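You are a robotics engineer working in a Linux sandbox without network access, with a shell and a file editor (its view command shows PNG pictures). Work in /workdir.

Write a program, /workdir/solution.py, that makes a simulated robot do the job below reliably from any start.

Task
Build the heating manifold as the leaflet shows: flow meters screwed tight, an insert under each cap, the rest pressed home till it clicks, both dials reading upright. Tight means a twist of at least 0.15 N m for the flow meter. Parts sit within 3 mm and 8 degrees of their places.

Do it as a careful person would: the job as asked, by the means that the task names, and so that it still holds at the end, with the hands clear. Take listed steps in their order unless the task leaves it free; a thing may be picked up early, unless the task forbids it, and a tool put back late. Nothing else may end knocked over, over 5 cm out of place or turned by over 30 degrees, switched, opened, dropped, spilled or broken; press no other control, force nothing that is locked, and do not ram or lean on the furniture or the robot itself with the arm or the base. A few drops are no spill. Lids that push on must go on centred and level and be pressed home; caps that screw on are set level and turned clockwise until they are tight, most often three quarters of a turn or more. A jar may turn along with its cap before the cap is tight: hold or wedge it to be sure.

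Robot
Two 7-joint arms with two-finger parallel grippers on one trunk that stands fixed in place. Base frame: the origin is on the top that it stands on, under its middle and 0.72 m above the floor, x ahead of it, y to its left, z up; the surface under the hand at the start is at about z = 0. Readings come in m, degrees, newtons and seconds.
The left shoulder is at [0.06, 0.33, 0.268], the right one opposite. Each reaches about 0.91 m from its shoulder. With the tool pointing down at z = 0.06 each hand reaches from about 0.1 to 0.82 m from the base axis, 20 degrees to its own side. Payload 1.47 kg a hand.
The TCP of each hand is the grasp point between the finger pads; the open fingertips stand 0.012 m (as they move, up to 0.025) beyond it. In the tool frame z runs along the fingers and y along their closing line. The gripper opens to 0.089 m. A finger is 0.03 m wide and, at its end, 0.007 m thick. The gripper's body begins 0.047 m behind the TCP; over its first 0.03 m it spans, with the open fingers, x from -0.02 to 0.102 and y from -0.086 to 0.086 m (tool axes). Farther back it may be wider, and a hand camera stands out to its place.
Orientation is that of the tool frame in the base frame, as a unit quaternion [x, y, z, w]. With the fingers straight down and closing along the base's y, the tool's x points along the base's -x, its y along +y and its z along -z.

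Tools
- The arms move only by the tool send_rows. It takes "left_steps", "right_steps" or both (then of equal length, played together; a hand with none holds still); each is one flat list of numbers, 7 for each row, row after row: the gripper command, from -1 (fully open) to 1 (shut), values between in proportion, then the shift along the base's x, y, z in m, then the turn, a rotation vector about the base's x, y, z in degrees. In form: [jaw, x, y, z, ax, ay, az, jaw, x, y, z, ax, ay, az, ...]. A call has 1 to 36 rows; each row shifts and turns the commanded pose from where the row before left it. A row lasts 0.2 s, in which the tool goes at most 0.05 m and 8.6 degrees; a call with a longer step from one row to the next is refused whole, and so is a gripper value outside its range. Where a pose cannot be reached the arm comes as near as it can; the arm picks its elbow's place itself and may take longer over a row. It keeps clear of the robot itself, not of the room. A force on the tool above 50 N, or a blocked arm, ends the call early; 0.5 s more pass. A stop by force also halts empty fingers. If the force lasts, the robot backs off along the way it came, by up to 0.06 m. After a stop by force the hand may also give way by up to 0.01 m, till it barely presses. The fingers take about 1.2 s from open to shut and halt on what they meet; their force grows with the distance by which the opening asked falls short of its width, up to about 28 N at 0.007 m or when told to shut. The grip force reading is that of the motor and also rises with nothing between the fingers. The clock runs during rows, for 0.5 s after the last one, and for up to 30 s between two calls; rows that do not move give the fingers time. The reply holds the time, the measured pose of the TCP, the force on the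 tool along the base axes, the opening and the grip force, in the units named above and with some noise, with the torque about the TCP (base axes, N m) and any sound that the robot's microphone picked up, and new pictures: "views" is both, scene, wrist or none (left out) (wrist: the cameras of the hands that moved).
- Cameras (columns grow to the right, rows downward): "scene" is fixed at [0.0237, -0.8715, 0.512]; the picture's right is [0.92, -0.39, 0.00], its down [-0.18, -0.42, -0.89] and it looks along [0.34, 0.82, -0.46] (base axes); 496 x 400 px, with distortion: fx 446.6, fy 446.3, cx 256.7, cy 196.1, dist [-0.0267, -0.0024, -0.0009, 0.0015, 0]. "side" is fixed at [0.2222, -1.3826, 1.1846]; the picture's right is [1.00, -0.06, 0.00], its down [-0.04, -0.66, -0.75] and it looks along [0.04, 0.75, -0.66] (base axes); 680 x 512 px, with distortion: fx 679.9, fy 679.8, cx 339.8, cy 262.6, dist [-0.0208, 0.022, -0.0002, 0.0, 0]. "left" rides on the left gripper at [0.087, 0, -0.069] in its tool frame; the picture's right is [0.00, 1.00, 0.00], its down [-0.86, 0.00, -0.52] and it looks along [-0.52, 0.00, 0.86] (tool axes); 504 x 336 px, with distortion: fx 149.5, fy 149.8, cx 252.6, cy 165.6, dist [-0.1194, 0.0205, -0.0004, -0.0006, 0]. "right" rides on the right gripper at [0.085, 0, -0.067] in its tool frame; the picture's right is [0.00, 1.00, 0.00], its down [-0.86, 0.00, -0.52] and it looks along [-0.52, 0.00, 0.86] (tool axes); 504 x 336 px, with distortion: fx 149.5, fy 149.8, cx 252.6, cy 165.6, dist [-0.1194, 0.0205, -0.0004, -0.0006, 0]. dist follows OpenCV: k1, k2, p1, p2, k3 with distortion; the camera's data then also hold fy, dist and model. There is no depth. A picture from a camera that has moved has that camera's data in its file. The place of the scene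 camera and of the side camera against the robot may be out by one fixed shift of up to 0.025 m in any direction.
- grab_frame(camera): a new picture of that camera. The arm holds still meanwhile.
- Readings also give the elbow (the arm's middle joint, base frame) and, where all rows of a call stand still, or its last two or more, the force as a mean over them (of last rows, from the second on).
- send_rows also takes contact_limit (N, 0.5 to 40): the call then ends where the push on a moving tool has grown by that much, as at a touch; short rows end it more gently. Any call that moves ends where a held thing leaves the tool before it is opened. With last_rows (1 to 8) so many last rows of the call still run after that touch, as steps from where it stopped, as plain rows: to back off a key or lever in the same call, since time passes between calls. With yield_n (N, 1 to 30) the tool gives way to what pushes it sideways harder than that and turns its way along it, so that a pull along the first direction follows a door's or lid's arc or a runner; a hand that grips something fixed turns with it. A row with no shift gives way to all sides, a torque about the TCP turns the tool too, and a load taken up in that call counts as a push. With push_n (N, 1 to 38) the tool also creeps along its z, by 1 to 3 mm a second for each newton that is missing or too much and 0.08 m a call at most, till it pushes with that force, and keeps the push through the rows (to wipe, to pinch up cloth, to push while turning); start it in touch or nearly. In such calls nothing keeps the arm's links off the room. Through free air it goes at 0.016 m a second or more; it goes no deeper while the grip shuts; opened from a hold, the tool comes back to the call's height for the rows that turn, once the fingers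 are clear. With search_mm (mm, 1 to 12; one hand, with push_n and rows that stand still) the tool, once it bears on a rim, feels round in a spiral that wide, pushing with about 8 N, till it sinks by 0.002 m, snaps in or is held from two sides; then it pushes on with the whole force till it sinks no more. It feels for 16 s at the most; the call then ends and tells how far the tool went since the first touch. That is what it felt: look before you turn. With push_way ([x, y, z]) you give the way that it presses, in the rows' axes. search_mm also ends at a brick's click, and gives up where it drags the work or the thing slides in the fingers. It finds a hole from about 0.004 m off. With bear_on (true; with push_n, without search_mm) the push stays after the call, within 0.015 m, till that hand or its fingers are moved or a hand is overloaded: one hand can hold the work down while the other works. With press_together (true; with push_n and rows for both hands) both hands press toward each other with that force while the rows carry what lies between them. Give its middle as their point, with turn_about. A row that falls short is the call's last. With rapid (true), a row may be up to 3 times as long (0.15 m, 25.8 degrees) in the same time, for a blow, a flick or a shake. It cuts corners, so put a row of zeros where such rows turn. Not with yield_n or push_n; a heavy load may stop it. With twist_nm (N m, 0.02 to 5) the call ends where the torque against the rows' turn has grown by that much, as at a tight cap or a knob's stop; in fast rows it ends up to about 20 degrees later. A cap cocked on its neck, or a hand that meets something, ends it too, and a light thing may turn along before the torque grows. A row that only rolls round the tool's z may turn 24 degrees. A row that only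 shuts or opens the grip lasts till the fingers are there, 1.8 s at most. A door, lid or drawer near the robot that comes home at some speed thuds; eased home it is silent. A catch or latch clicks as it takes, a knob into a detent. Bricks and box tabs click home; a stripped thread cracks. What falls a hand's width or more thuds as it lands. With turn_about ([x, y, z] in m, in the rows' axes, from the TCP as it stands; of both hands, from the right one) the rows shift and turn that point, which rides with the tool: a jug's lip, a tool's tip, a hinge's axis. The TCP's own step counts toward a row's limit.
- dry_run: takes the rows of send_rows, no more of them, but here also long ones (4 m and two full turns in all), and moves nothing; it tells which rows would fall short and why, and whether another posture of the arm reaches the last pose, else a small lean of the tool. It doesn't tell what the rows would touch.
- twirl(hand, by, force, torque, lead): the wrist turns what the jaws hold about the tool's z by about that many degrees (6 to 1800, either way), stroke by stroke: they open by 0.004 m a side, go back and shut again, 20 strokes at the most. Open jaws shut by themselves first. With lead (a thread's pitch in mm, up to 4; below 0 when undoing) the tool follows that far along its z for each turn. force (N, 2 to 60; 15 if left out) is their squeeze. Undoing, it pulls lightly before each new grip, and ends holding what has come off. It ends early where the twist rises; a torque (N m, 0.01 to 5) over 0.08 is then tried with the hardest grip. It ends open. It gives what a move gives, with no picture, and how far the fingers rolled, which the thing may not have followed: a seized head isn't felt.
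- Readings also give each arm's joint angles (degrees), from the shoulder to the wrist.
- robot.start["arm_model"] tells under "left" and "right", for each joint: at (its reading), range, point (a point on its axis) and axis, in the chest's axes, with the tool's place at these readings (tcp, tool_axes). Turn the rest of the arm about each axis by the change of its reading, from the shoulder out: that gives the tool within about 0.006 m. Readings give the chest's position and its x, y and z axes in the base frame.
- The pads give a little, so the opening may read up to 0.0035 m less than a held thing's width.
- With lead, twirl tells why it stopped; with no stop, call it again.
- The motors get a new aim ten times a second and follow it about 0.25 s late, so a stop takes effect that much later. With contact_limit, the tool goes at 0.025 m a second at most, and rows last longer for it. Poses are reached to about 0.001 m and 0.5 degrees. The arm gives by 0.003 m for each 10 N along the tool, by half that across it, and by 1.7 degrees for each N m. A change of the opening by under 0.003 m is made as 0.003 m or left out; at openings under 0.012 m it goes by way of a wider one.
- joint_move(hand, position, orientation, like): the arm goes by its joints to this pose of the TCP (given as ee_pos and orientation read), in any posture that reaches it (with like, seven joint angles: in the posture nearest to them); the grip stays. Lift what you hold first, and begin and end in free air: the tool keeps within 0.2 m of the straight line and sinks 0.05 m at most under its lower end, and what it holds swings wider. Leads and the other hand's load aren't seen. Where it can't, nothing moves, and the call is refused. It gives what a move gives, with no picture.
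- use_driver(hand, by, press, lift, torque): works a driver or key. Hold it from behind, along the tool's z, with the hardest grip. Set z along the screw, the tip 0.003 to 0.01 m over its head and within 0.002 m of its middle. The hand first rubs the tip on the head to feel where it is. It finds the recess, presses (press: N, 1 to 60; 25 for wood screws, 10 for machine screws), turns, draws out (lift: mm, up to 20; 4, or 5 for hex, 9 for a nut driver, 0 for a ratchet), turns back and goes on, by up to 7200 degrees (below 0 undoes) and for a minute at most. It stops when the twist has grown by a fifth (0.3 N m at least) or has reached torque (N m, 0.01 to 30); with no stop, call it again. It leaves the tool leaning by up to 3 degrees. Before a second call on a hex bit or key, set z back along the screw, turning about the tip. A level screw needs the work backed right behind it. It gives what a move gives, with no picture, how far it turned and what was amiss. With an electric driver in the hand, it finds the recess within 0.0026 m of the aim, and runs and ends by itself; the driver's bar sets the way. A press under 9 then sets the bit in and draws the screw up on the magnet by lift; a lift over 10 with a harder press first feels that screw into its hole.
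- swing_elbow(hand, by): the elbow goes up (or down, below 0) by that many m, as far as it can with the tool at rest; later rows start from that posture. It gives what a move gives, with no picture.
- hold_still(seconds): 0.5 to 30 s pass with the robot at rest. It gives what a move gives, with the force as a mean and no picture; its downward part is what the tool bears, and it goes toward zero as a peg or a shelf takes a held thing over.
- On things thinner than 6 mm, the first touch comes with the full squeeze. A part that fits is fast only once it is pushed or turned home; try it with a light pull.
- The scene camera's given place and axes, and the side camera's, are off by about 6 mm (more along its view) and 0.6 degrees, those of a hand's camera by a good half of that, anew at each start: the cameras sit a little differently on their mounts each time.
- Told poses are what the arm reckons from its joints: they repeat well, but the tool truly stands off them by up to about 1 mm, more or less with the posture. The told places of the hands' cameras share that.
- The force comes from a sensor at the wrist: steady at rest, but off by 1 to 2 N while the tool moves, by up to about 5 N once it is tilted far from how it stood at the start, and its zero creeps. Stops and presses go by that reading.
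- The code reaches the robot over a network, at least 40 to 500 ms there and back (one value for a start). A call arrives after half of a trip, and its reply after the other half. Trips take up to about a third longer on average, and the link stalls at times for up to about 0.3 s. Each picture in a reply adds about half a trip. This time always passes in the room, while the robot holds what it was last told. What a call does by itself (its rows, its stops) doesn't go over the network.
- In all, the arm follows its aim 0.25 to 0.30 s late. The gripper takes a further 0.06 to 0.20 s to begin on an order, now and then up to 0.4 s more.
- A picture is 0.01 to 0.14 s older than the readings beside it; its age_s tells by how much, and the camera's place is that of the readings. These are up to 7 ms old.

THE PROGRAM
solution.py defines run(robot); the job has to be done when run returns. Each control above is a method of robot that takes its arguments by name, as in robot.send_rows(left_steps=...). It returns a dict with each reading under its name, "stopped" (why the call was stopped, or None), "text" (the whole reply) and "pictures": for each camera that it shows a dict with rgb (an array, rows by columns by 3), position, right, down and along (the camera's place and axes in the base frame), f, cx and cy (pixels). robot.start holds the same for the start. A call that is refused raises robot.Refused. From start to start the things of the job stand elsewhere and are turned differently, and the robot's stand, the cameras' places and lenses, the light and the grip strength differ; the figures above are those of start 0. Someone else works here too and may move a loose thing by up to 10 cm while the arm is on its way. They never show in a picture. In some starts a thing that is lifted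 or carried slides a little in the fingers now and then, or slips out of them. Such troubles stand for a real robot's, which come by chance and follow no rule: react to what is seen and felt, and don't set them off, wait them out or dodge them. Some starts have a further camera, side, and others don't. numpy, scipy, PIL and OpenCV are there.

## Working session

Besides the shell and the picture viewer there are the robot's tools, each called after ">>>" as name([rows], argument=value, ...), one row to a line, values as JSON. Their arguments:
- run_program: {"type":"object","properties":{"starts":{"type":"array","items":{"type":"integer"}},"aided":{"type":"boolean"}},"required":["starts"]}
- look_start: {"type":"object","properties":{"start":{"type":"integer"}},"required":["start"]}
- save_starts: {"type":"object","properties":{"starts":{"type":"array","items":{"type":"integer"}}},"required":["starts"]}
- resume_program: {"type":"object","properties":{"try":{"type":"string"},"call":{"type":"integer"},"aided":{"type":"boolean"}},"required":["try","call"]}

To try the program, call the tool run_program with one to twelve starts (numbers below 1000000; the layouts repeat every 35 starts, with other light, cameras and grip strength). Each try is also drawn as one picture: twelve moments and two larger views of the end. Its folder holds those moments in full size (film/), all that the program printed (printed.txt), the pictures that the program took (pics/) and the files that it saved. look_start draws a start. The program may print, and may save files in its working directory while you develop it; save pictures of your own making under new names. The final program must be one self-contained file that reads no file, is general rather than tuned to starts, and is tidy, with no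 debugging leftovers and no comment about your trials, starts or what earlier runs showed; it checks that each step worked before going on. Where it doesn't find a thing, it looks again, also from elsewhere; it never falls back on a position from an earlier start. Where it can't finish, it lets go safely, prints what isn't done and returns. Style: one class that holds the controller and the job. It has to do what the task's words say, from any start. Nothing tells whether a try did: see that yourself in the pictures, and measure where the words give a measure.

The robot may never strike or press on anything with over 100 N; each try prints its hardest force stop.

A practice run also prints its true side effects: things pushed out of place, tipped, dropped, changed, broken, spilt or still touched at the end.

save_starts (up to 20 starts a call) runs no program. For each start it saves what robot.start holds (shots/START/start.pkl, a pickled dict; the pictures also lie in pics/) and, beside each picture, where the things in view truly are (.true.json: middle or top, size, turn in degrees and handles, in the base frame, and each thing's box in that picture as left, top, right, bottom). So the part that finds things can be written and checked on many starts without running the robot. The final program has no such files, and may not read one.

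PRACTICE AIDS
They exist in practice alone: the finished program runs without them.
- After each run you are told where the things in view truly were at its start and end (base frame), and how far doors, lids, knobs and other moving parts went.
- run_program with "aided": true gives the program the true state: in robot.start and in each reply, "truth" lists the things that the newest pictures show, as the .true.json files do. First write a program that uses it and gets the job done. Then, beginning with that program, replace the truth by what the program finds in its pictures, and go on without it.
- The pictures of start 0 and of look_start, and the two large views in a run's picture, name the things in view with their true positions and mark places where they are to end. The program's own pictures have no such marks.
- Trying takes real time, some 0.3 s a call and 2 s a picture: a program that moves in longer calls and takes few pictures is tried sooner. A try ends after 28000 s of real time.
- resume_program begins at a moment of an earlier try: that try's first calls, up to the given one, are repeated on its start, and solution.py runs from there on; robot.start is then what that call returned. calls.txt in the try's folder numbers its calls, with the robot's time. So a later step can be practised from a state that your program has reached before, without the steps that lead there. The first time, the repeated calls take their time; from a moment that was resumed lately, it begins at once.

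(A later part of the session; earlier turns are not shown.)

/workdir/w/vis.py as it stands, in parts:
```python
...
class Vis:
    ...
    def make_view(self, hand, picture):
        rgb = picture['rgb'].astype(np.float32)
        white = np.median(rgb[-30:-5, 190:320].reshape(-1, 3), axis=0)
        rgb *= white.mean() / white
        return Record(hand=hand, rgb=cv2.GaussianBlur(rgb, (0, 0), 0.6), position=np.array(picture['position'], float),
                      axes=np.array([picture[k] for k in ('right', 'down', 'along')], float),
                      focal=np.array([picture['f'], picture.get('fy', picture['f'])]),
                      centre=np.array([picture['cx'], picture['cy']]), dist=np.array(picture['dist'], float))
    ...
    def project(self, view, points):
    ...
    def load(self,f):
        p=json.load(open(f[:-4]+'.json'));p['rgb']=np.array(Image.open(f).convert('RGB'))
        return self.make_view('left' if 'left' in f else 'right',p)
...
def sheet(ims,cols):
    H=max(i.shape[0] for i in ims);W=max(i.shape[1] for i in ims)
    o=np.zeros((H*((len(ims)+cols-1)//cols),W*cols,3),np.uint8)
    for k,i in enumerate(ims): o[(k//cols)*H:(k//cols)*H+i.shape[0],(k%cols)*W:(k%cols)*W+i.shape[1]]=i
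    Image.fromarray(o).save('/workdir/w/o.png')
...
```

```bash
cd /workdir; cat w/vis.py; cat w/t2.py; cat w/k3.py; cat w/cam.py
```

```text
from types import SimpleNamespace as Record
import cv2, json, glob, pickle
import numpy as np
from scipy.optimize import least_squares
from scipy.spatial.transform import Rotation
from PIL import Image
np.set_printoptions(precision=4,suppress=True,linewidth=170)
TINT = {'brass': (1.0, 0.0, -1.0), 'gilt': (-0.9, 1.9, -1.0), 'red': (1.0, -1.4, 0.0), 'blue': (-0.8, -0.2, 1.0),
        'black': (-0.33, -0.33, -0.33), 'white': (0.0, 0.0, 1.0)}
class Vis:
    def __init__(self): self.mount={'left':np.zeros(6),'right':np.zeros(6)}
    @staticmethod
    def disc(colour, radius, low, high, x=0.0, y=0.0):
        a = np.linspace(0, 2 * np.pi, 32, endpoint=False)
        ring = np.c_[x + radius * np.cos(a), y + radius * np.sin(a)]
        return colour, np.r_[np.c_[ring, np.full(32, low)], np.c_[ring, np.full(32, high)]]
    @staticmethod
    def box(colour, xs, ys, zs):
        return colour, np.array([(x, y, z) for x in xs for y in ys for z in zs], float)
    def make_view(self, hand, picture):
        rgb = picture['rgb'].astype(np.float32)
        white = np.median(rgb[-30:-5, 190:320].reshape(-1, 3), axis=0)
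        rgb *= white.mean() / white
        return Record(hand=hand, rgb=cv2.GaussianBlur(rgb, (0, 0), 0.6), position=np.array(picture['position'], float),
                      axes=np.array([picture[k] for k in ('right', 'down', 'along')], float),
                      focal=np.array([picture['f'], picture.get('fy', picture['f'])]),
                      centre=np.array([picture['cx'], picture['cy']]), dist=np.array(picture['dist'], float))
    def camera(self, view):
        m = self.mount[view.hand]
        return view.position + m[:3] @ view.axes, cv2.Rodrigues(m[3:])[0] @ view.axes
    def project(self, view, points):
        origin, axes = self.camera(view)
        c = (np.asarray(points) - origin) @ axes.T
        depth = np.maximum(c[..., 2], 0.2 * np.linalg.norm(c, axis=-1))
        x, y = c[..., 0] / depth, c[..., 1] / depth
        k1, k2, p1, p2, k3 = view.dist
        r2 = x * x + y * y
        g = 1 + r2 * (k1 + r2 * (k2 + r2 * k3))
        bent = np.stack([x * g + 2 * p1 * x * y + p2 * (r2 + 2 * x * x), y * g + p1 * (r2 + 2 * y * y) + 2 * p2 * x * y], -1)
        return bent * view.focal + view.centre
    @staticmethod
    def depth_inside(hull, uv):
        edge = np.roll(hull, -1, 0) - hull
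        normal = np.c_[edge[:, 1], -edge[:, 0]] / (np.linalg.norm(edge, axis=1)[:, None] + 1e-9)
        return -((uv[:, None] - hull) * normal).sum(2).max(1)
    def outline(self, view, shape, pose):
        p, R = pose
        origin = self.camera(view)[0]
        pieces = []
        for colour, local in shape:
            world = local @ R.T + p
            uv = self.project(view, world)
            if uv[:, 0].max() < 0 or uv[:, 0].min() > 504 or uv[:, 1].max() < 0 or uv[:, 1].min() > 262: continue
            ids = cv2.convexHull(uv.astype(np.float32), returnPoints=False).ravel()
            pieces.append((colour, local[ids], uv[ids], np.linalg.norm(world.mean(0) - origin)))
        out = []
        for i, (colour, local, hull, far) in enumerate(pieces):
            if colour is None or len(hull)<3: continue
            edge = np.roll(hull, -1, 0) - hull
            length = np.linalg.norm(edge, axis=1)
            run = np.r_[0, np.cumsum(length)]
            s = np.linspace(0, run[-1], int(np.clip(run[-1] / 2, 12, 80)), endpoint=False) + 0.3
            k = np.minimum(np.searchsorted(run, s, 'right') - 1, len(hull) - 1)
            t = ((s - run[k]) / (length[k] + 1e-9))[:, None]
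            points = local[k] * (1 - t) + np.roll(local, -1, 0)[k] * t
            uv = self.project(view, points @ R.T + p)
            normal = np.c_[edge[k, 1], -edge[k, 0]] / (length[k, None] + 1e-9)
            keep = (uv[:, 0] > 25) & (uv[:, 0] < 479) & (uv[:, 1] > 6) & (uv[:, 1] < getattr(view,'limit',185))
            for j, (other, _, cover, distance) in enumerate(pieces):
                if j != i and (other == colour or distance < far):
                    keep &= self.depth_inside(cover, uv) < -0.7
            out.append((colour, points[keep], uv[keep], normal[keep]))
        return out
    def edges(self, view, shape, pose, reach):
        steps = np.arange(-reach - 1, reach + 1.01, 0.5)
        rows = []
        for colour, points, uv, normal in self.outline(view, shape, pose):
            if not len(points): continue
            at = (uv[:, None] + normal[:, None] * steps[:, None]).astype(np.float32)
            rgb = cv2.remap(view.rgb, at[..., 0], at[..., 1], cv2.INTER_LINEAR, borderMode=cv2.BORDER_REPLICATE)
            value = rgb @ np.array(TINT[colour])
            if reach > 2 and colour not in ('black', 'white'):
                value = 100 * value / (rgb.max(2) + 15)
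            fall = value[:, :-4] - value[:, 4:]
            k = np.clip(fall.argmax(1), 1, fall.shape[1] - 2)
            a, b, c = (fall[np.arange(len(k)), k + d] for d in (-1, 0, 1))
            good = (b >= a) & (b >= c) & (b > 5)
            shift = steps[k + 2] + 0.25 * np.clip((c - a) / (2 * b - a - c + 1e-6), -1, 1)
            rows.append(np.c_[points, uv + normal * shift[:, None], normal, good * np.clip(b / 20, 0, 1)])
        return np.concatenate(rows) if rows else np.zeros((0, 8))
    def misfit(self, view, found, pose):
        uv = self.project(view, found[:, :3] @ pose[1].T + pose[0])
        return ((uv - found[:, 3:5]) * found[:, 5:7]).sum(1)
    def fit(self, views, shape, pose_of, start, spread, reaches=(6, 4, 3, 2, 1.5, 1.5)):
        x = start = np.array(start, float)
        spread = np.array(spread, float)
        for reach in reaches:
            found = [self.edges(v, shape, pose_of(x), reach) for v in views]
            def residual(u):
                pose = pose_of(start + u * spread)
                return np.concatenate([f[:, 7] * self.misfit(v, f, pose) for v, f in zip(views, found)] + [u * 0.7])
            x = start + spread * least_squares(residual, (x - start) / spread, loss='cauchy', f_scale=reach / 3, max_nfev=8).x
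        pose = pose_of(x)
        err = np.concatenate([np.where(f[:, 7] > 0, np.abs(self.misfit(v, f, pose)), 9) for v, f in zip(views, found)])
        return x, (np.mean(err < 1.0) if len(err) else 0.0), len(err)
    def load(self,f):
        p=json.load(open(f[:-4]+'.json'));p['rgb']=np.array(Image.open(f).convert('RGB'))
        return self.make_view('left' if 'left' in f else 'right',p)
    def draw(self,view,items,centre=None,half=40,sc=5):
        if centre is None: u0,v0,w,h=0,0,504,270
        else:
            c=self.project(view,np.array(centre));u0,v0,w,h=int(c[0])-half,int(c[1])-half,2*half,2*half
        im=cv2.warpAffine(np.clip(view.rgb*1.2,0,255).astype(np.uint8),np.float32([[sc,0,-u0*sc],[0,sc,-v0*sc]]),(int(w*sc),int(h*sc)),flags=cv2.INTER_CUBIC)
        for shape,pose in items:
            for _,_,uv,_ in self.outline(view,shape,pose):
                for u in uv: cv2.circle(im,(int(round((u[0]-u0)*sc)),int(round((u[1]-v0)*sc))),1 if sc>3 else 0,(0,255,255),-1)
        return im[::-1,::-1]
def rz(a): return Rotation.from_euler('z',a).as_matrix()
def sheet(ims,cols):
    H=max(i.shape[0] for i in ims);W=max(i.shape[1] for i in ims)
    o=np.zeros((H*((len(ims)+cols-1)//cols),W*cols,3),np.uint8)
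    for k,i in enumerate(ims): o[(k//cols)*H:(k//cols)*H+i.shape[0],(k%cols)*W:(k%cols)*W+i.shape[1]]=i
    Image.fromarray(o).save('/workdir/w/o.png')
def shapefit(V,jobs,par,free,reaches=(3,2,2,1.5,1.5,1.5),prior=None):
    """jobs: list of (view, build) with build(par)->(shape,pose). Piece points move with the parameters."""
    for reach in reaches:
        F=[]
        for v,build in jobs:
            shape,pose=build(par);f=V.edges(v,shape,pose,reach);f=f[f[:,7]>0]
            allp=np.concatenate([s[1] for s in shape])
            W=np.zeros((len(f),len(allp)));o=0;best=np.full(len(f),9.)
            for _,pts in shape:
                for k,q in enumerate(f[:,:3]):
                    if np.any(q<pts.min(0)-1e-6) or np.any(q>pts.max(0)+1e-6): continue
                    ids=np.argsort(np.linalg.norm(pts-q,axis=1))[:1];a=pts[ids[0]]
                    d=pts-a;t=np.clip((d@(q-a))/((d*d).sum(1)+1e-15),0,1);e=np.linalg.norm(a+d*t[:,None]-q,axis=1);j=e.argmin()
                    if e[j]<best[k]: best[k]=e[j];W[k]=0;W[k,o+ids[0]]+=1-t[j];W[k,o+j]+=t[j]
                o+=len(pts)
            ok=best<3e-4;F.append((f[ok],W[ok]))
        def res(x):
            p=dict(par);p.update(zip(free,x));r=[]
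            for (v,build),(f,W) in zip(jobs,F):
                shape,pose=build(p);g=f.copy();g[:,:3]=W@np.concatenate([s[1] for s in shape]);r.append(V.misfit(v,g,pose)*f[:,7])
            if prior: r.append(prior(p))
            return np.concatenate(r)
        s=least_squares(res,[par[k] for k in free],loss='cauchy',f_scale=0.5,x_scale=0.001,max_nfev=8);par.update(zip(free,s.x));res(s.x)
    print(len(s.fun),'med',np.median(np.abs(s.fun)).round(3),{k:round(float(par[k])*1000,2) for k in free})
from cam import *
import glob
np.set_printoptions(precision=3,suppress=True,linewidth=160)
def ring(res,ro,ri):
    n=int(0.03/res);y,x=np.mgrid[-n:n+1,-n:n+1]*res;r=np.hypot(x,y)
    a=(r<ro)*1.;b=((r>ro+0.004)&(r<0.026))*1.
    return (a/a.sum()-b/b.sum()).astype(np.float32)
out={}
for s in range(35):
    st=pickle.load(open(f'../shots/{s}/start.pkl','rb'))
    res=0.003;row=[s];acc=0;wt=0
    for h in ('left','right'):
        p=dict(st['pictures'][h]);rgb=p['rgb'].astype(np.float32)
        body=np.median(rgb[305:330,190:320].reshape(-1,3),0)
        top=rgb[:150].reshape(-1,3)*(body.mean()/body);g=top[(top[:,1]>1.08*top[:,0])&(top[:,1]>1.08*top[:,2])]
        t=np.median(g,0)
        noise=np.std((rgb-cv2.GaussianBlur(rgb,(0,0),1.5))[305:330,200:300])
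        row+=[int(body.mean()),(body/body[1]).round(2)[[0,2]].tolist(),int(t[1]),(t/t[1]).round(2)[[0,2]].tolist(),round(float(noise),1)]
        rgb*=body.mean()/body
        y=np.clip((np.minimum(rgb[...,0],1.3*rgb[...,1])-rgb[...,2])/(rgb.max(2)+15),0,1);y[262:]=0
        p['rgb']=y;o=ortho(p,0.1,0.6,-0.6,0.7,0.07,res)
        acc=np.maximum(acc,cv2.filter2D(o,-1,ring(res,0.014,0)))
    best=(-1,)
    for yaw in range(-10,11,1):
        c,sn=np.cos(np.radians(yaw)),np.sin(np.radians(yaw));S=0
        for a in (-.065,.065):
            for b in (-.0825,-.0275,.0275,.0825):
                dx,dy=c*a-sn*b,sn*a+c*b
                S=S+cv2.warpAffine(acc,np.float32([[1,0,dy/res],[0,1,dx/res]]),acc.shape[::-1])
        i,j=np.unravel_index(S.argmax(),S.shape)
        if S.max()>best[0]: best=(S.max()/1,0.6-i*res,0.7-j*res,yaw)
    out[s]=best[1:]
    print(*row,np.array(best))
pickle.dump(out,open('man.pkl','wb'))
from base import *
from cam import *
from vis import sheet
# link index (number of joints before it), from, to (zero posture, relative to the shoulder), radius
LINKS=[(0,(0,0,-0.26),(0,0,-0.11),0.048),(1,(0,0,-0.11),(0,0.015,0),0.05),(2,(0,0.065,0),(0,0.06,0.05),0.052),(2,(0,0.06,0.05),(0,0,0.17),0.048),
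(3,(0,0,0.17),(0.0525,0.015,0.293),0.048),(4,(0.0525,0.06,0.293),(0.035,0.055,0.33),0.047),(4,(0.035,0.055,0.33),(-0.025,0,0.45),0.043),
(5,(-0.025,0,0.45),(-0.025,-0.05,0.6),0.04),(5,(-0.025,-0.05,0.6),(-0.025,-0.05,0.6355),0.04),(6,(-0.025,0,0.6355),(-0.101,0,0.6355),0.042),(6,(-0.101,0,0.625),(-0.101,0,0.76),0.04)]
def frames(a,q):
    R=np.eye(3);t=a.P[0].copy();out=[(R,t)]
    ax=[2,1,2,1,2,1,2];pts=np.array([[0,0,0],[0,0,0],[0,0,0.293],[0.0525,0,0.293],[-0.025,0,0.6355],[-0.025,0,0.6355],[-0.101,0,0.7]])
    for i in range(7):
        v=np.zeros(3);v[ax[i]]=np.radians(q[i])*(a.sg if ax[i]==2 else 1)
        r=Rot.from_rotvec(v).as_matrix();t=t+R@(pts[i]-r@pts[i]);R=R@r;out.append((R,t))
    return out
ims=[]
for s,cam in ((0,'side'),(3,'side'),(18,'side'),(6,'side'),(6,'scene'),(18,'scene')):
    st=pickle.load(open(f'../shots/{s}/start.pkl','rb'));p=st['pictures'][cam];im=p['rgb'].copy()
    for h in('left','right'):
        a=arms(st)[h];F=frames(a,st[h+'_joint angles']);m=np.zeros(im.shape[:2],np.uint8)
        for k,A,Bb,r in LINKS:
            for t in np.linspace(0,1,12):
                c=F[k][0]@(np.array(A)*(1-t)+np.array(Bb)*t)+F[k][1];d=(c-p['position'])@p['along']
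                if d>0.1:
                    uv=proj(p,c)[0]
                    if np.abs(uv).max()<3000: cv2.circle(m,tuple(int(x) for x in uv),int(r*p['f']/d),255,-1)
        im[cv2.morphologyEx(m,cv2.MORPH_GRADIENT,np.ones((2,2),np.uint8))>0]=(255,0,0) if h=='left' else (0,0,255)
    ims.append(im)
sheet(ims,3)
import numpy as np, cv2, pickle, json
from PIL import Image
def K(p): return np.array([[p['f'],0,p['cx']],[0,p.get('fy',p['f']),p['cy']],[0,0,1.]])
def Rm(p): return np.array([p['right'],p['down'],p['along']],float)
def ray(p,uv):
    uv=np.array(uv,float).reshape(-1,1,2)
    n=cv2.undistortPointsIter(uv,K(p),np.array(p['dist'],float),None,None,(3,50,1e-9)).reshape(-1,2)
    d=np.c_[n,np.ones(len(n))]@Rm(p)
    return d/np.linalg.norm(d,axis=1)[:,None]
def proj(p,X):
    X=np.array(X,float).reshape(-1,3)
    c=(X-np.array(p['position']))@Rm(p).T
    x,y=c[:,0]/c[:,2],c[:,1]/c[:,2]
    k1,k2,p1,p2,k3=p['dist'];r2=x*x+y*y;g=1+k1*r2+k2*r2*r2+k3*r2**3
    xd=x*g+2*p1*x*y+p2*(r2+2*x*x);yd=y*g+p1*(r2+2*y*y)+2*p2*x*y
    return np.c_[p['f']*xd+p['cx'],p.get('fy',p['f'])*yd+p['cy']]
def tri(obs):
    A=np.zeros((3,3));b=np.zeros(3)
    for p,uv in obs:
        d=ray(p,uv)[0];M=np.eye(3)-np.outer(d,d);A+=M;b+=M@np.array(p['position'])
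    return np.linalg.solve(A,b)
def onz(p,uv,z):
    d=ray(p,uv);o=np.array(p['position']);return o+d*((z-o[2])/d[:,2])[:,None]
def load(path):
    p=json.load(open(path[:-4]+'.json'));p['rgb']=np.array(Image.open(path).convert('RGB'));return p
def ortho(p,x0,x1,y0,y1,z,res):
    xs=np.arange(x1,x0,-res);ys=np.arange(y1,y0,-res)
    X,Y=np.meshgrid(xs,ys,indexing='ij')
    uv=proj(p,np.c_[X.ravel(),Y.ravel(),np.full(X.size,z)]).astype(np.float32).reshape(*X.shape,2)
    return cv2.remap(p['rgb'],uv[...,0],uv[...,1],cv2.INTER_CUBIC)
```

View /workdir/start0/pics/000_side.png

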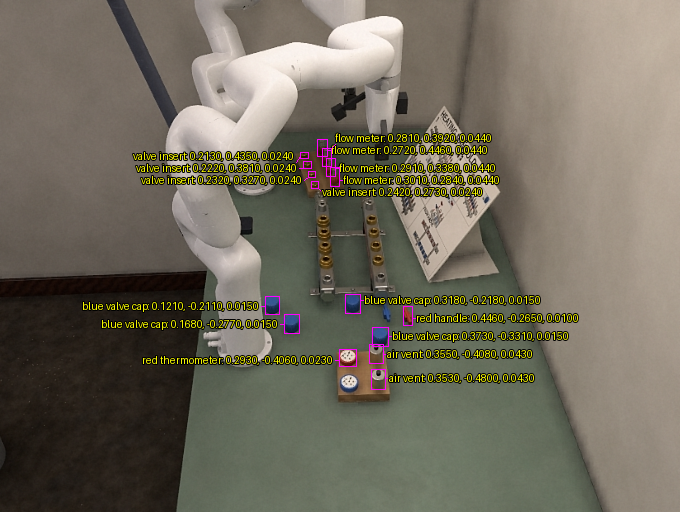

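View /workdir/start0/pics/000_right.png

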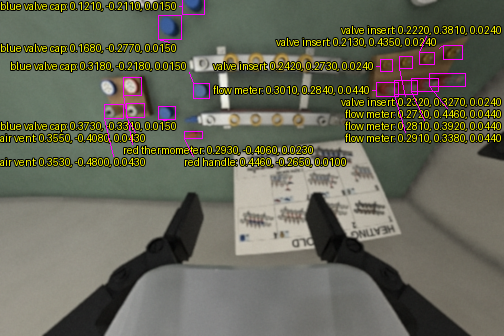

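```bash
cd /workdir; cat w/fit2.py w/fit3.py w/m4.py; ls runs; python3 -c "
import pickle
t=pickle.load(open('w/truth.pkl','rb'));print(type(t),t[0])
"; cat solution.py | tail -40
```

```text
from vis import *
V=Vis()
fs=[f for f in sorted(glob.glob('../runs/005_start0/pics/*.png')) if int(f.split('/')[-1][:3])>=47]
fs+=[f'../runs/004_start0/pics/0{n}_right.png' for n in (27,29,32,34,37,39,42,44,49,54)]
views=[V.load(f) for f in fs]
par=dict(x=0.32,y=-0.044,yaw=0,gap=0.13,pitch=0.055,zb=0.057,zf=0.068,zn=0.074,zs=0.066,rf=0.0135,rn=0.0135,rs=0.017,ys=0.21,sx=0.003,sy=0.005,s0=0.073,s1=0.083)
for h in ('left','right'):
    for k in range(6): par[f'{h}{k}']=0
def build(p):
    for h in ('left','right'): V.mount[h]=np.array([p[f'{h}{k}'] for k in range(6)],float)
    S=[]
    for i in range(4):
        y=(i-1.5)*p['pitch']
        S+=[V.disc('brass',p['rf'],p['zb'],p['zf'],p['gap']/2,y),V.disc('brass',p['rs'],p['zb'],p['zs'],-p['gap']/2,y),V.disc('brass',p['rn'],p['zs'],p['zn'],-p['gap']/2,y)]
    for s in (-1,1): S.append(V.box('brass',[s*p['gap']/2-p['sx'],s*p['gap']/2+p['sx']],[p['ys']-p['sy'],p['ys']+p['sy']],[p['s0'],p['s1']]))
    return S,(np.array([p['x'],p['y'],0]),rz(p['yaw']))
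prior=lambda p:[p[f'{h}{k}']/(0.003 if k<3 else 0.007) for h in ('left','right') for k in range(6)]
jobs=[(v,build) for v in views]
shapefit(V,jobs,par,['x','y','yaw']+[k for k in par if k[:4] in('left','righ')],(7,5,4,3),prior)
shapefit(V,jobs,par,list(par),prior=prior)
pickle.dump(par,open('par0.pkl','wb'))
S,pose=build(par)
sheet([V.draw(views[i],[(S,pose)],sc=1.9)[160:] for i in (2,6,10,12,15,16)],2)
from vis import *
V=Vis();p0=pickle.load(open('par0.pkl','rb'))
for h in V.mount: V.mount[h]=np.array([p0[f'{h}{k}'] for k in range(6)])
L=lambda r,n:V.load(glob.glob(f'../runs/{r:03d}_*/pics/{n:03d}_*.png')[0])
I=np.eye(3);ims=[]
def job(name,vs,par,mk,fixed=(),lim=185):
    par.setdefault('yaw',0);par.setdefault('z',0)
    def build(p): return mk(p),(np.array([p['x'],p['y'],p['z']]),rz(p['yaw']))
    vs=[L(*v) for v in vs]
    for v in vs:v.limit=lim
    print(name);shapefit(V,[(v,build) for v in vs],par,['x','y'],(4,3))
    shapefit(V,[(v,build) for v in vs],par,[k for k in par if k not in fixed+('z',)],(2,1.5,1.5,1.5))
    S,pose=build(par)
    for v in vs[:4]: ims.append(V.draw(v,[(S,pose)],pose[0]+[0,0,0.02],30,4))
job('cap',[(4,49),(4,34),(4,54),(5,54),(5,89),(5,74)],dict(x=.318,y=-.218,r=.0175,h=.03),lambda p:[V.disc('blue',p['r'],0,p['h'])],('yaw',))
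job('handle',[(4,49),(4,34),(4,64),(5,57),(5,89),(4,16)],dict(x=.446,y=-.265,yaw=np.radians(8),hx=.008,hy=.01,h1=.012,bx=.0035,by=.028,b0=.01,b1=.02),lambda p:[V.box('red',[-p['hx'],p['hx']],[-p['hy'],p['hy']],[0,p['h1']]),V.box('red',[-p['bx'],p['bx']],[-p['by'],p['by']],[p['b0'],p['b1']])])
job('meter',[(4,27),(4,44),(5,47),(5,67),(4,71),(6,70),(6,92)],dict(x=.301,y=.284,z=.012,r=.0135,c0=.018,c1=.036),lambda p:[V.disc('red',p['r'],p['c0'],p['c1']),V.disc(None,.007,.036,.064)],('yaw',),215)
job('insert',[(4,44),(5,47),(5,67),(4,71),(6,70),(6,92),(6,95)],dict(x=.242,y=.273,z=.006,r=.011,c0=.018,c1=.029),lambda p:[V.disc('gilt',p['r'],p['c0'],p['c1'])],('yaw',),215)
job('dial',[(4,59),(4,64),(5,54),(4,37),(4,49)],dict(x=.293,y=-.406,z=.006,r=.02,c0=.019,c1=.034),lambda p:[V.disc('red',p['r'],p['c0'],p['c1'])],('yaw',))
job('face',[(4,59),(4,64),(5,54),(4,37)],dict(x=.293,y=-.406,z=.006,r=.017,c1=.034),lambda p:[V.disc('white',p['r'],p['c1']-1e-4,p['c1'])],('yaw',))
job('dialb',[(4,59),(4,64)],dict(x=.291,y=-.478,z=.006,r=.02,c0=.019,c1=.034),lambda p:[V.disc('blue',p['r'],p['c0'],p['c1'])],('yaw','c0','c1'))
job('vent',[(4,59),(4,64),(4,49),(5,57)],dict(x=.355,y=-.408,z=.014,r=.005,c0=.05,c1=.057),lambda p:[V.disc('black',p['r'],p['c0'],p['c1'])],('yaw',),200)
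sheet(ims,8)
from vis import *
V=Vis()
def top(f,c,half=0.028,res=0.0002):
    vw=V.load(f);a=np.arange(half,-half,-res)
    P=np.array(c)+a[:,None,None]*np.array([1,0,0])+a[None,:,None]*np.array([0,1,0])
    uv=V.project(vw,P).astype(np.float32)
    return np.clip(cv2.remap(vw.rgb,uv[...,0],uv[...,1],cv2.INTER_CUBIC),0,255).astype(np.uint8)
ims=[]
for s in (35,70,105,140,175,210,245):
    fs=sorted(glob.glob(f'../runs/011_start{s}/pics/*right.png'))[-4:]
    ims+=[top(fs[0],[.293,-.406,.04]),top(fs[0],[.2905,-.478,.04]),top(fs[1],[.293,-.406,.04]),top(fs[2],[.388,.1025,.124]),top(fs[3],[.388,.1025,.099])]
sheet([ims[i*5+j] for j in range(5) for i in range(7)],7)
003_start12
004_start0
005_start0
006_start0
007_start15
008_start0
009_start0
009_start35
010_start0
011_start0
011_start105
011_start140
011_start175
011_start210
011_start245
011_start35
011_start70
<class 'dict'> [{'name': 'valve insert', 'centre': [0.213, 0.435, 0.024], 'size': [0.022, 0.022, 0.035], 'yaw': -80.0, 'tilt': 0, 'foot_top_z': [0.006, 0.041], 'box': [344, 60, 356, 73]}, {'name': 'valve insert', 'centre': [0.222, 0.381, 0.024], 'size': [0.022, 0.022, 0.035], 'yaw': -80.0, 'tilt': 0, 'foot_top_z': [0.006, 0.041], 'box': [321, 64, 334, 75]}, {'name': 'valve insert', 'centre': [0.232, 0.327, 0.024], 'size': [0.022, 0.022, 0.035], 'yaw': -80.0, 'tilt': 0, 'foot_top_z': [0.006, 0.041], 'box': [299, 67, 311, 79]}, {'name': 'valve insert', 'centre': [0.242, 0.273, 0.024], 'size': [0.022, 0.022, 0.035], 'yaw': -80.0, 'tilt': 0, 'foot_top_z': [0.006, 0.041], 'box': [276, 71, 287, 82]}, {'name': 'flow meter', 'centre': [0.272, 0.446, 0.044], 'size': [0.027, 0.027, 0.064], 'yaw': -80.0, 'tilt': 0, 'foot_top_z': [0.012, 0.076], 'box': [342, 86, 362, 101]}, {'name': 'blue valve cap', 'centre': [0.121, -0.211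, 0.015], 'size': [0.035, 0.035, 0.03], 'yaw': -55.0, 'tilt': 0, 'foot_top_z': [0.0, 0.03], 'box': [41, 4, 85, 39]}, {'name': 'flow meter', 'centre': [0.281, 0.392, 0.044], 'size': [0.027, 0.027, 0.064], 'yaw': -80.0, 'tilt': 0, 'foot_top_z': [0.012, 0.076], 'box': [321, 90, 339, 103]}, {'name': 'blue valve cap', 'centre': [0.168, -0.277, 0.015], 'size': [0.035, 0.035, 0.03], 'yaw': -72.0, 'tilt': 0, 'foot_top_z': [0.0, 0.03], 'box': [32, 38, 72, 63]}, {'name': 'flow meter', 'centre': [0.291, 0.338, 0.044], 'size': [0.027, 0.027, 0.064], 'yaw': -80.0, 'tilt': 0, 'foot_top_z': [0.012, 0.076], 'box': [301, 93, 315, 106]}, {'name': 'blue valve cap', 'centre': [0.373, -0.331, 0.015], 'size': [0.035, 0.035, 0.03], 'yaw': -66.0, 'tilt': 0, 'foot_top_z': [0.0, 0.03], 'box': [76, 128, 95, 142]}, {'name': 'flow meter', 'centre': [0.301, 0.284, 0.044], 'size': [0.027, 0.027, 0.064], 'yaw': -80.0, 'tilt': 0, 'foot_top_z': [0.012, 0.076], 'box': [279, 97, 292, 110]}, {'name': 'blue valve cap', 'centre': [0.318, -0.218, 0.015], 'size': [0.035, 0.035, 0.03], 'yaw': -97.0, 'tilt': 0, 'foot_top_z': [0.0, 0.03], 'box': [97, 108, 117, 123]}, {'name': 'air vent', 'centre': [0.355, -0.408, 0.043], 'size': [0.029, 0.029, 0.057], 'yaw': -92.0, 'tilt': 0, 'foot_top_z': [0.014, 0.071], 'box': [35, 126, 62, 139]}, {'name': 'red thermometer', 'centre': [0.293, -0.406, 0.023], 'size': [0.04, 0.04, 0.034], 'yaw': -92.0, 'tilt': 0, 'foot_top_z': [0.006, 0.04], 'box': [21, 101, 50, 118]}, {'name': 'red handle', 'centre': [0.446, -0.265, 0.01], 'size': [0.056, 0.016, 0.02], 'yaw': -82.0, 'tilt': 0, 'foot_top_z': [0.0, 0.02], 'box': [105, 151, 121, 157]}, {'name': 'air vent', 'centre': [0.353, -0.48, 0.043], 'size': [0.029, 0.029, 0.057], 'yaw': -92.0, 'tilt': 0, 'foot_top_z': [0.014, 0.071], 'box': [2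, 125, 36, 139]}]
    q=allik(h,np.array(p,float),R.as_matrix());q=q[(np.abs(q[:,4])>90)==flip]
    q=q[np.argmin(np.abs(q[:,2])+np.abs(np.abs(q[:,4])-(155 if flip else 0)))]
    t=b.st['clock']
    b.st=b.r.joint_move(hand=h,position=[float(x) for x in p],orientation=[float(x) for x in R.as_quat()],like=[float(x) for x in q])
    print('jq',h,q.round(0),b.st[h+'_joint angles'],round(b.st['clock']-t,1),((b.pos(h)-p)*1000).round(1),b.st['stopped'])
def tcp(c,R,tipz):
    R=R.as_matrix();p=np.array([c[0],c[1],0.])-R[:,2]*0.019
    low=(p+R[:,2]*0.025)[2]-0.015*abs(R[2,0]);p[2]+=tipz-low;return p
def run(robot):
    b=B(robot);X,Y=0.323,-0.0425;UP=np.array([0,0,1.])
    for h,s in (('right',-1),('left',1)):
        a=arms(robot.start)[h];q=[0,-20,0,60,0,140,0];p,R=a.fk(q)[:2];t=b.st['clock']
        b.st=robot.joint_move(hand=h,position=p.tolist(),orientation=Rot.from_matrix(R).as_quat().tolist(),like=q);print('park',p,b.st[h+'_joint angles'],b.st['clock']-t)
    h='right'
    def job(c,R,w,tipz,flip,to,R2,dz,gap,flip2=False):
        p=tcp(c,R,tipz)
        b.grip(h,w)
        try: jq(b,h,p+UP*0.15,R,flip); jq(b,h,p+UP*0.06,R,flip)
        except robot.Refused as e: print('refused',e);return
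        b.pic(h);print(robot.dry_run(right_steps=[b.jaw[h],0,0,-0.06,0,0,0])['text'][:300])
        b.go(h,p,R,step=0.005,tail=0,contact_limit=6);say(b,h,'down');print(b.st[h+'_joint angles'])
        b.grip(h,0);say(b,h,'shut');b.pic(h);b.pic('scene')
        b.go(h,p+UP*0.16,R,tail=0);say(b,h,'up');print(b.st[h+'_joint angles'])
        p=tcp(to,R2,tipz)+UP*dz
        jq(b,h,p+UP*0.09,R2,flip2);jq(b,h,p+UP*gap,R2,flip2);b.pic(h);print('seat',p)
        b.rows(h,[[1,0,0,0,0,0,0]]*2,push_n=30,search_mm=3,push_way=[0,0,-1]);say(b,h,'press');b.pic(h)
        b.grip(h,w);b.go(h,p+UP*0.09,R2,tail=0);say(b,h,'out')
    job([0.168,-0.277],tl(170,-20),0.047,0.005,True,[X-0.065+0.001,Y-0.0825],tl(-90,-20),0.075,0.014)
    job([0.446,-0.265],tl(-82,15),0.03,0.003,False,[X+0.065,Y+0.2075+0.001],tl(-86,15),0.071,0.015)
    job([0.293,-0.406],tl(-92,0),0.05,0.027,False,[X+0.065,Y+0.145],tl(-110,0),0.059,0.025)
    a=arms(robot.start)[h];q=[0,-20,0,60,0,140,0];p,R=a.fk(q)[:2]
    b.st=robot.joint_move(hand=h,position=p.tolist(),orientation=Rot.from_matrix(R).as_quat().tolist(),like=q)
    h='left';R=ori(100);b.grip(h,0.04)
    jq(b,h,np.array([0.301,0.284,0.17]),R)
    b.go(h,[0.301,0.284,0.056],R,step=0.03);b.grip(h,0);b.go(h,[0.301,0.284,0.19],R,tail=0)
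    R=ori(120);P=[X+0.065+0.001,Y+0.0825-0.001]
    jq(b,h,np.array([*P,0.19]),R);jq(b,h,np.array([*P,0.125]),R)
    b.rows(h,[[1,0,0,0,0,0,0]]*2,push_n=10,search_mm=3);say(b,h,'press')
    for tq in (0.25,0.25,0.4,0.6,0.9):
        b.st=robot.twirl(hand=h,by=1800,torque=tq,lead=1.5);say(b,h,'twirl')
```

```bash
cd /workdir/w; cat > t5.py <<'E'
from vis import *
V=Vis();man=pickle.load(open('man.pkl','rb'))
res=0.005
xs=np.arange(0,0.9,res);ys=np.arange(-1.0,1.2,res)
G=np.stack(np.meshgrid(xs,ys,indexing='ij'),-1);G=np.concatenate([G,np.zeros(G.shape[:2]+(1,))],-1)
ims=[]
for s in range(35):
    st=pickle.load(open(f'../shots/{s}/start.pkl','rb'));green=0
    for h in ('left','right'):
        v=V.make_view(h,st['pictures'][h]);rgb=cv2.GaussianBlur(v.rgb,(0,0),1.0)
        g=((rgb[...,1]>1.06*rgb[...,0])&(rgb[...,1]>1.06*rgb[...,2])&(rgb[...,1]>25)).astype(np.uint8)
        g=cv2.morphologyEx(g,cv2.MORPH_OPEN,np.ones((5,5),np.uint8))
        uv=V.project(v,G).astype(np.float32)
        green=green|cv2.remap(g,uv[...,0],uv[...,1],cv2.INTER_NEAREST)
    ok=green.sum(0)>15
    edge=np.where(ok,xs[len(xs)-1-np.argmax(green[::-1],0)],np.nan)
    yc=man[s][1]
    print(s,round(yc,3),'left',round(ys[ok].max()-yc,3),'right',round(ys[ok].min()-yc,2),np.interp(yc+np.arange(-0.4,0.6,0.1),ys,edge).round(2))
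    ims.append(np.repeat(green[::-1,::-1,None]*255,3,2)[::2,::2])
sheet(ims,5)
E
python3 t5.py
```

```text
0 -0.044 left 0.669 right -0.96 [0.75 0.74 0.74 0.53 0.5  0.49 0.48 0.46 0.74 0.66]
1 -0.098 left 0.678 right -0.9 [0.75 0.65 0.51 0.5  0.48 0.46 0.74 0.74 0.75 0.74]
2 -0.098 left 0.678 right -0.9 [0.76 0.71 0.74 0.49 0.49 0.5  0.5  0.52 0.76 0.72]
3 0.208 left 0.667 right -1.07 [0.73 0.66 0.43 0.37 0.48 0.5  0.65 0.74 0.74 0.74]
4 0.307 left 0.668 right -1.31 [0.74 0.74 0.66 0.52 0.51 0.5  0.48 0.74 0.64 0.74]
5 0.007 left 0.668 right -1.01 [0.74 0.69 0.73 0.73 0.48 0.48 0.49 0.5  0.73 0.72]
6 -0.092 left 0.672 right -0.91 [0.74 0.74 0.44 0.5  0.5  0.52 0.52 0.72 0.74 0.74]
7 -0.047 left 0.672 right -0.95 [0.74 0.64 0.6  0.49 0.48 0.48 0.47 0.74 0.74 0.73]
8 0.205 left 0.67 right -1.2 [0.74 0.73 0.52 0.52 0.52 0.52 0.53 0.72 0.72 0.73]
9 0.298 left 0.677 right -1.26 [0.74 0.73 0.74 0.53 0.52 0.51 0.51 0.73 0.74 0.74]
10 0.004 left 0.666 right -1.0 [0.74 0.74 0.74 0.74 0.47 0.46 0.44 0.42 0.51 0.68]
11 0.214 left 0.686 right -1.15 [0.76 0.76 0.76 0.76 0.76 0.48 0.5  0.75 0.74 0.74]
12 0.01 left 0.665 right -1.01 [0.73 0.65 0.67 0.46 0.46 0.47 0.48 0.74 0.74 0.74]
13 0.304 left 0.666 right -1.3 [0.74 0.74 0.74 0.46 0.46 0.46 0.46 0.6  0.65 0.73]
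14 0.301 left 0.674 right -1.24 [0.74 0.74 0.74 0.74 0.46 0.46 0.48 0.48 0.72 0.73]
15 0.307 left 0.673 right -1.3 [0.74 0.74 0.74 0.74 0.47 0.48 0.5  0.51 0.74 0.74]
16 0.301 left 0.674 right -1.3 [0.74 0.74 0.74 0.74 0.45 0.45 0.46 0.74 0.74 0.74]
17 0.121 left 0.654 right -1.05 [0.65 0.51 0.51 0.52 0.52 0.53 0.72 0.74 0.74 0.74]
18 -0.194 left 0.679 right -0.81 [0.76 0.76 0.76 0.48 0.47 0.46 0.46 0.74 0.74 0.74]
19 0.205 left 0.67 right -1.2 [0.73 0.67 0.44 0.22 0.46 0.46 0.73 0.73 0.74 0.74]
20 -0.089 left 0.679 right -0.91 [0.73 0.74 0.49 0.48 0.46 0.46 0.45 0.74 0.71 0.74]
21 0.103 left 0.677 right -1.06 [0.76 0.7  0.74 0.48 0.46 0.43 0.75 0.75 0.76 0.75]
22 -0.047 left 0.672 right -0.95 [0.74 0.57 0.5  0.5  0.52 0.52 0.73 0.74 0.74 0.74]
23 -0.092 left 0.662 right -0.91 [0.74 0.74 0.52 0.52 0.52 0.52 0.73 0.73 0.66 0.72]
24 -0.089 left 0.679 right -0.91 [0.74 0.53 0.51 0.5  0.5  0.48 0.74 0.74 0.74 0.74]
25 0.202 left 0.678 right -1.17 [0.71 0.74 0.57 0.46 0.5  0.5  0.51 0.74 0.74 0.74]
26 -0.191 left 0.676 right -0.81 [0.73 0.72 0.48 0.5  0.5  0.52 0.72 0.74 0.72 0.73]
27 0.01 left 0.665 right -1.01 [0.63 0.47 0.44 0.36 0.36 0.21 0.74 0.74 0.74 0.73]
28 0.109 left 0.671 right -1.09 [0.74 0.71 0.53 0.53 0.53 0.52 0.52 0.74 0.75 0.75]
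29 0.208 left 0.672 right -1.03 [0.74 0.74 0.74 0.46 0.46 0.39 0.43 0.74 0.73 0.74]
30 0.205 left 0.68 right -1.05 [0.76 0.74 0.74 0.51 0.48 0.45 0.74 0.75 0.74 0.74]
31 0.307 left 0.678 right -1.24 [0.75 0.75 0.76 0.5  0.5  0.49 0.75 0.74 0.75 0.74]
32 0.208 left 0.667 right -1.2 [0.65 0.58 0.48 0.49 0.51 0.52 0.74 0.74 0.74 0.74]
33 -0.092 left 0.677 right -0.91 [0.74 0.74 0.5  0.48 0.48 0.48 0.73 0.73 0.73 0.73]
34 0.205 left 0.675 right -1.2 [0.74 0.74 0.55 0.51 0.5  0.48 0.74 0.74 0.74 0.74]
```

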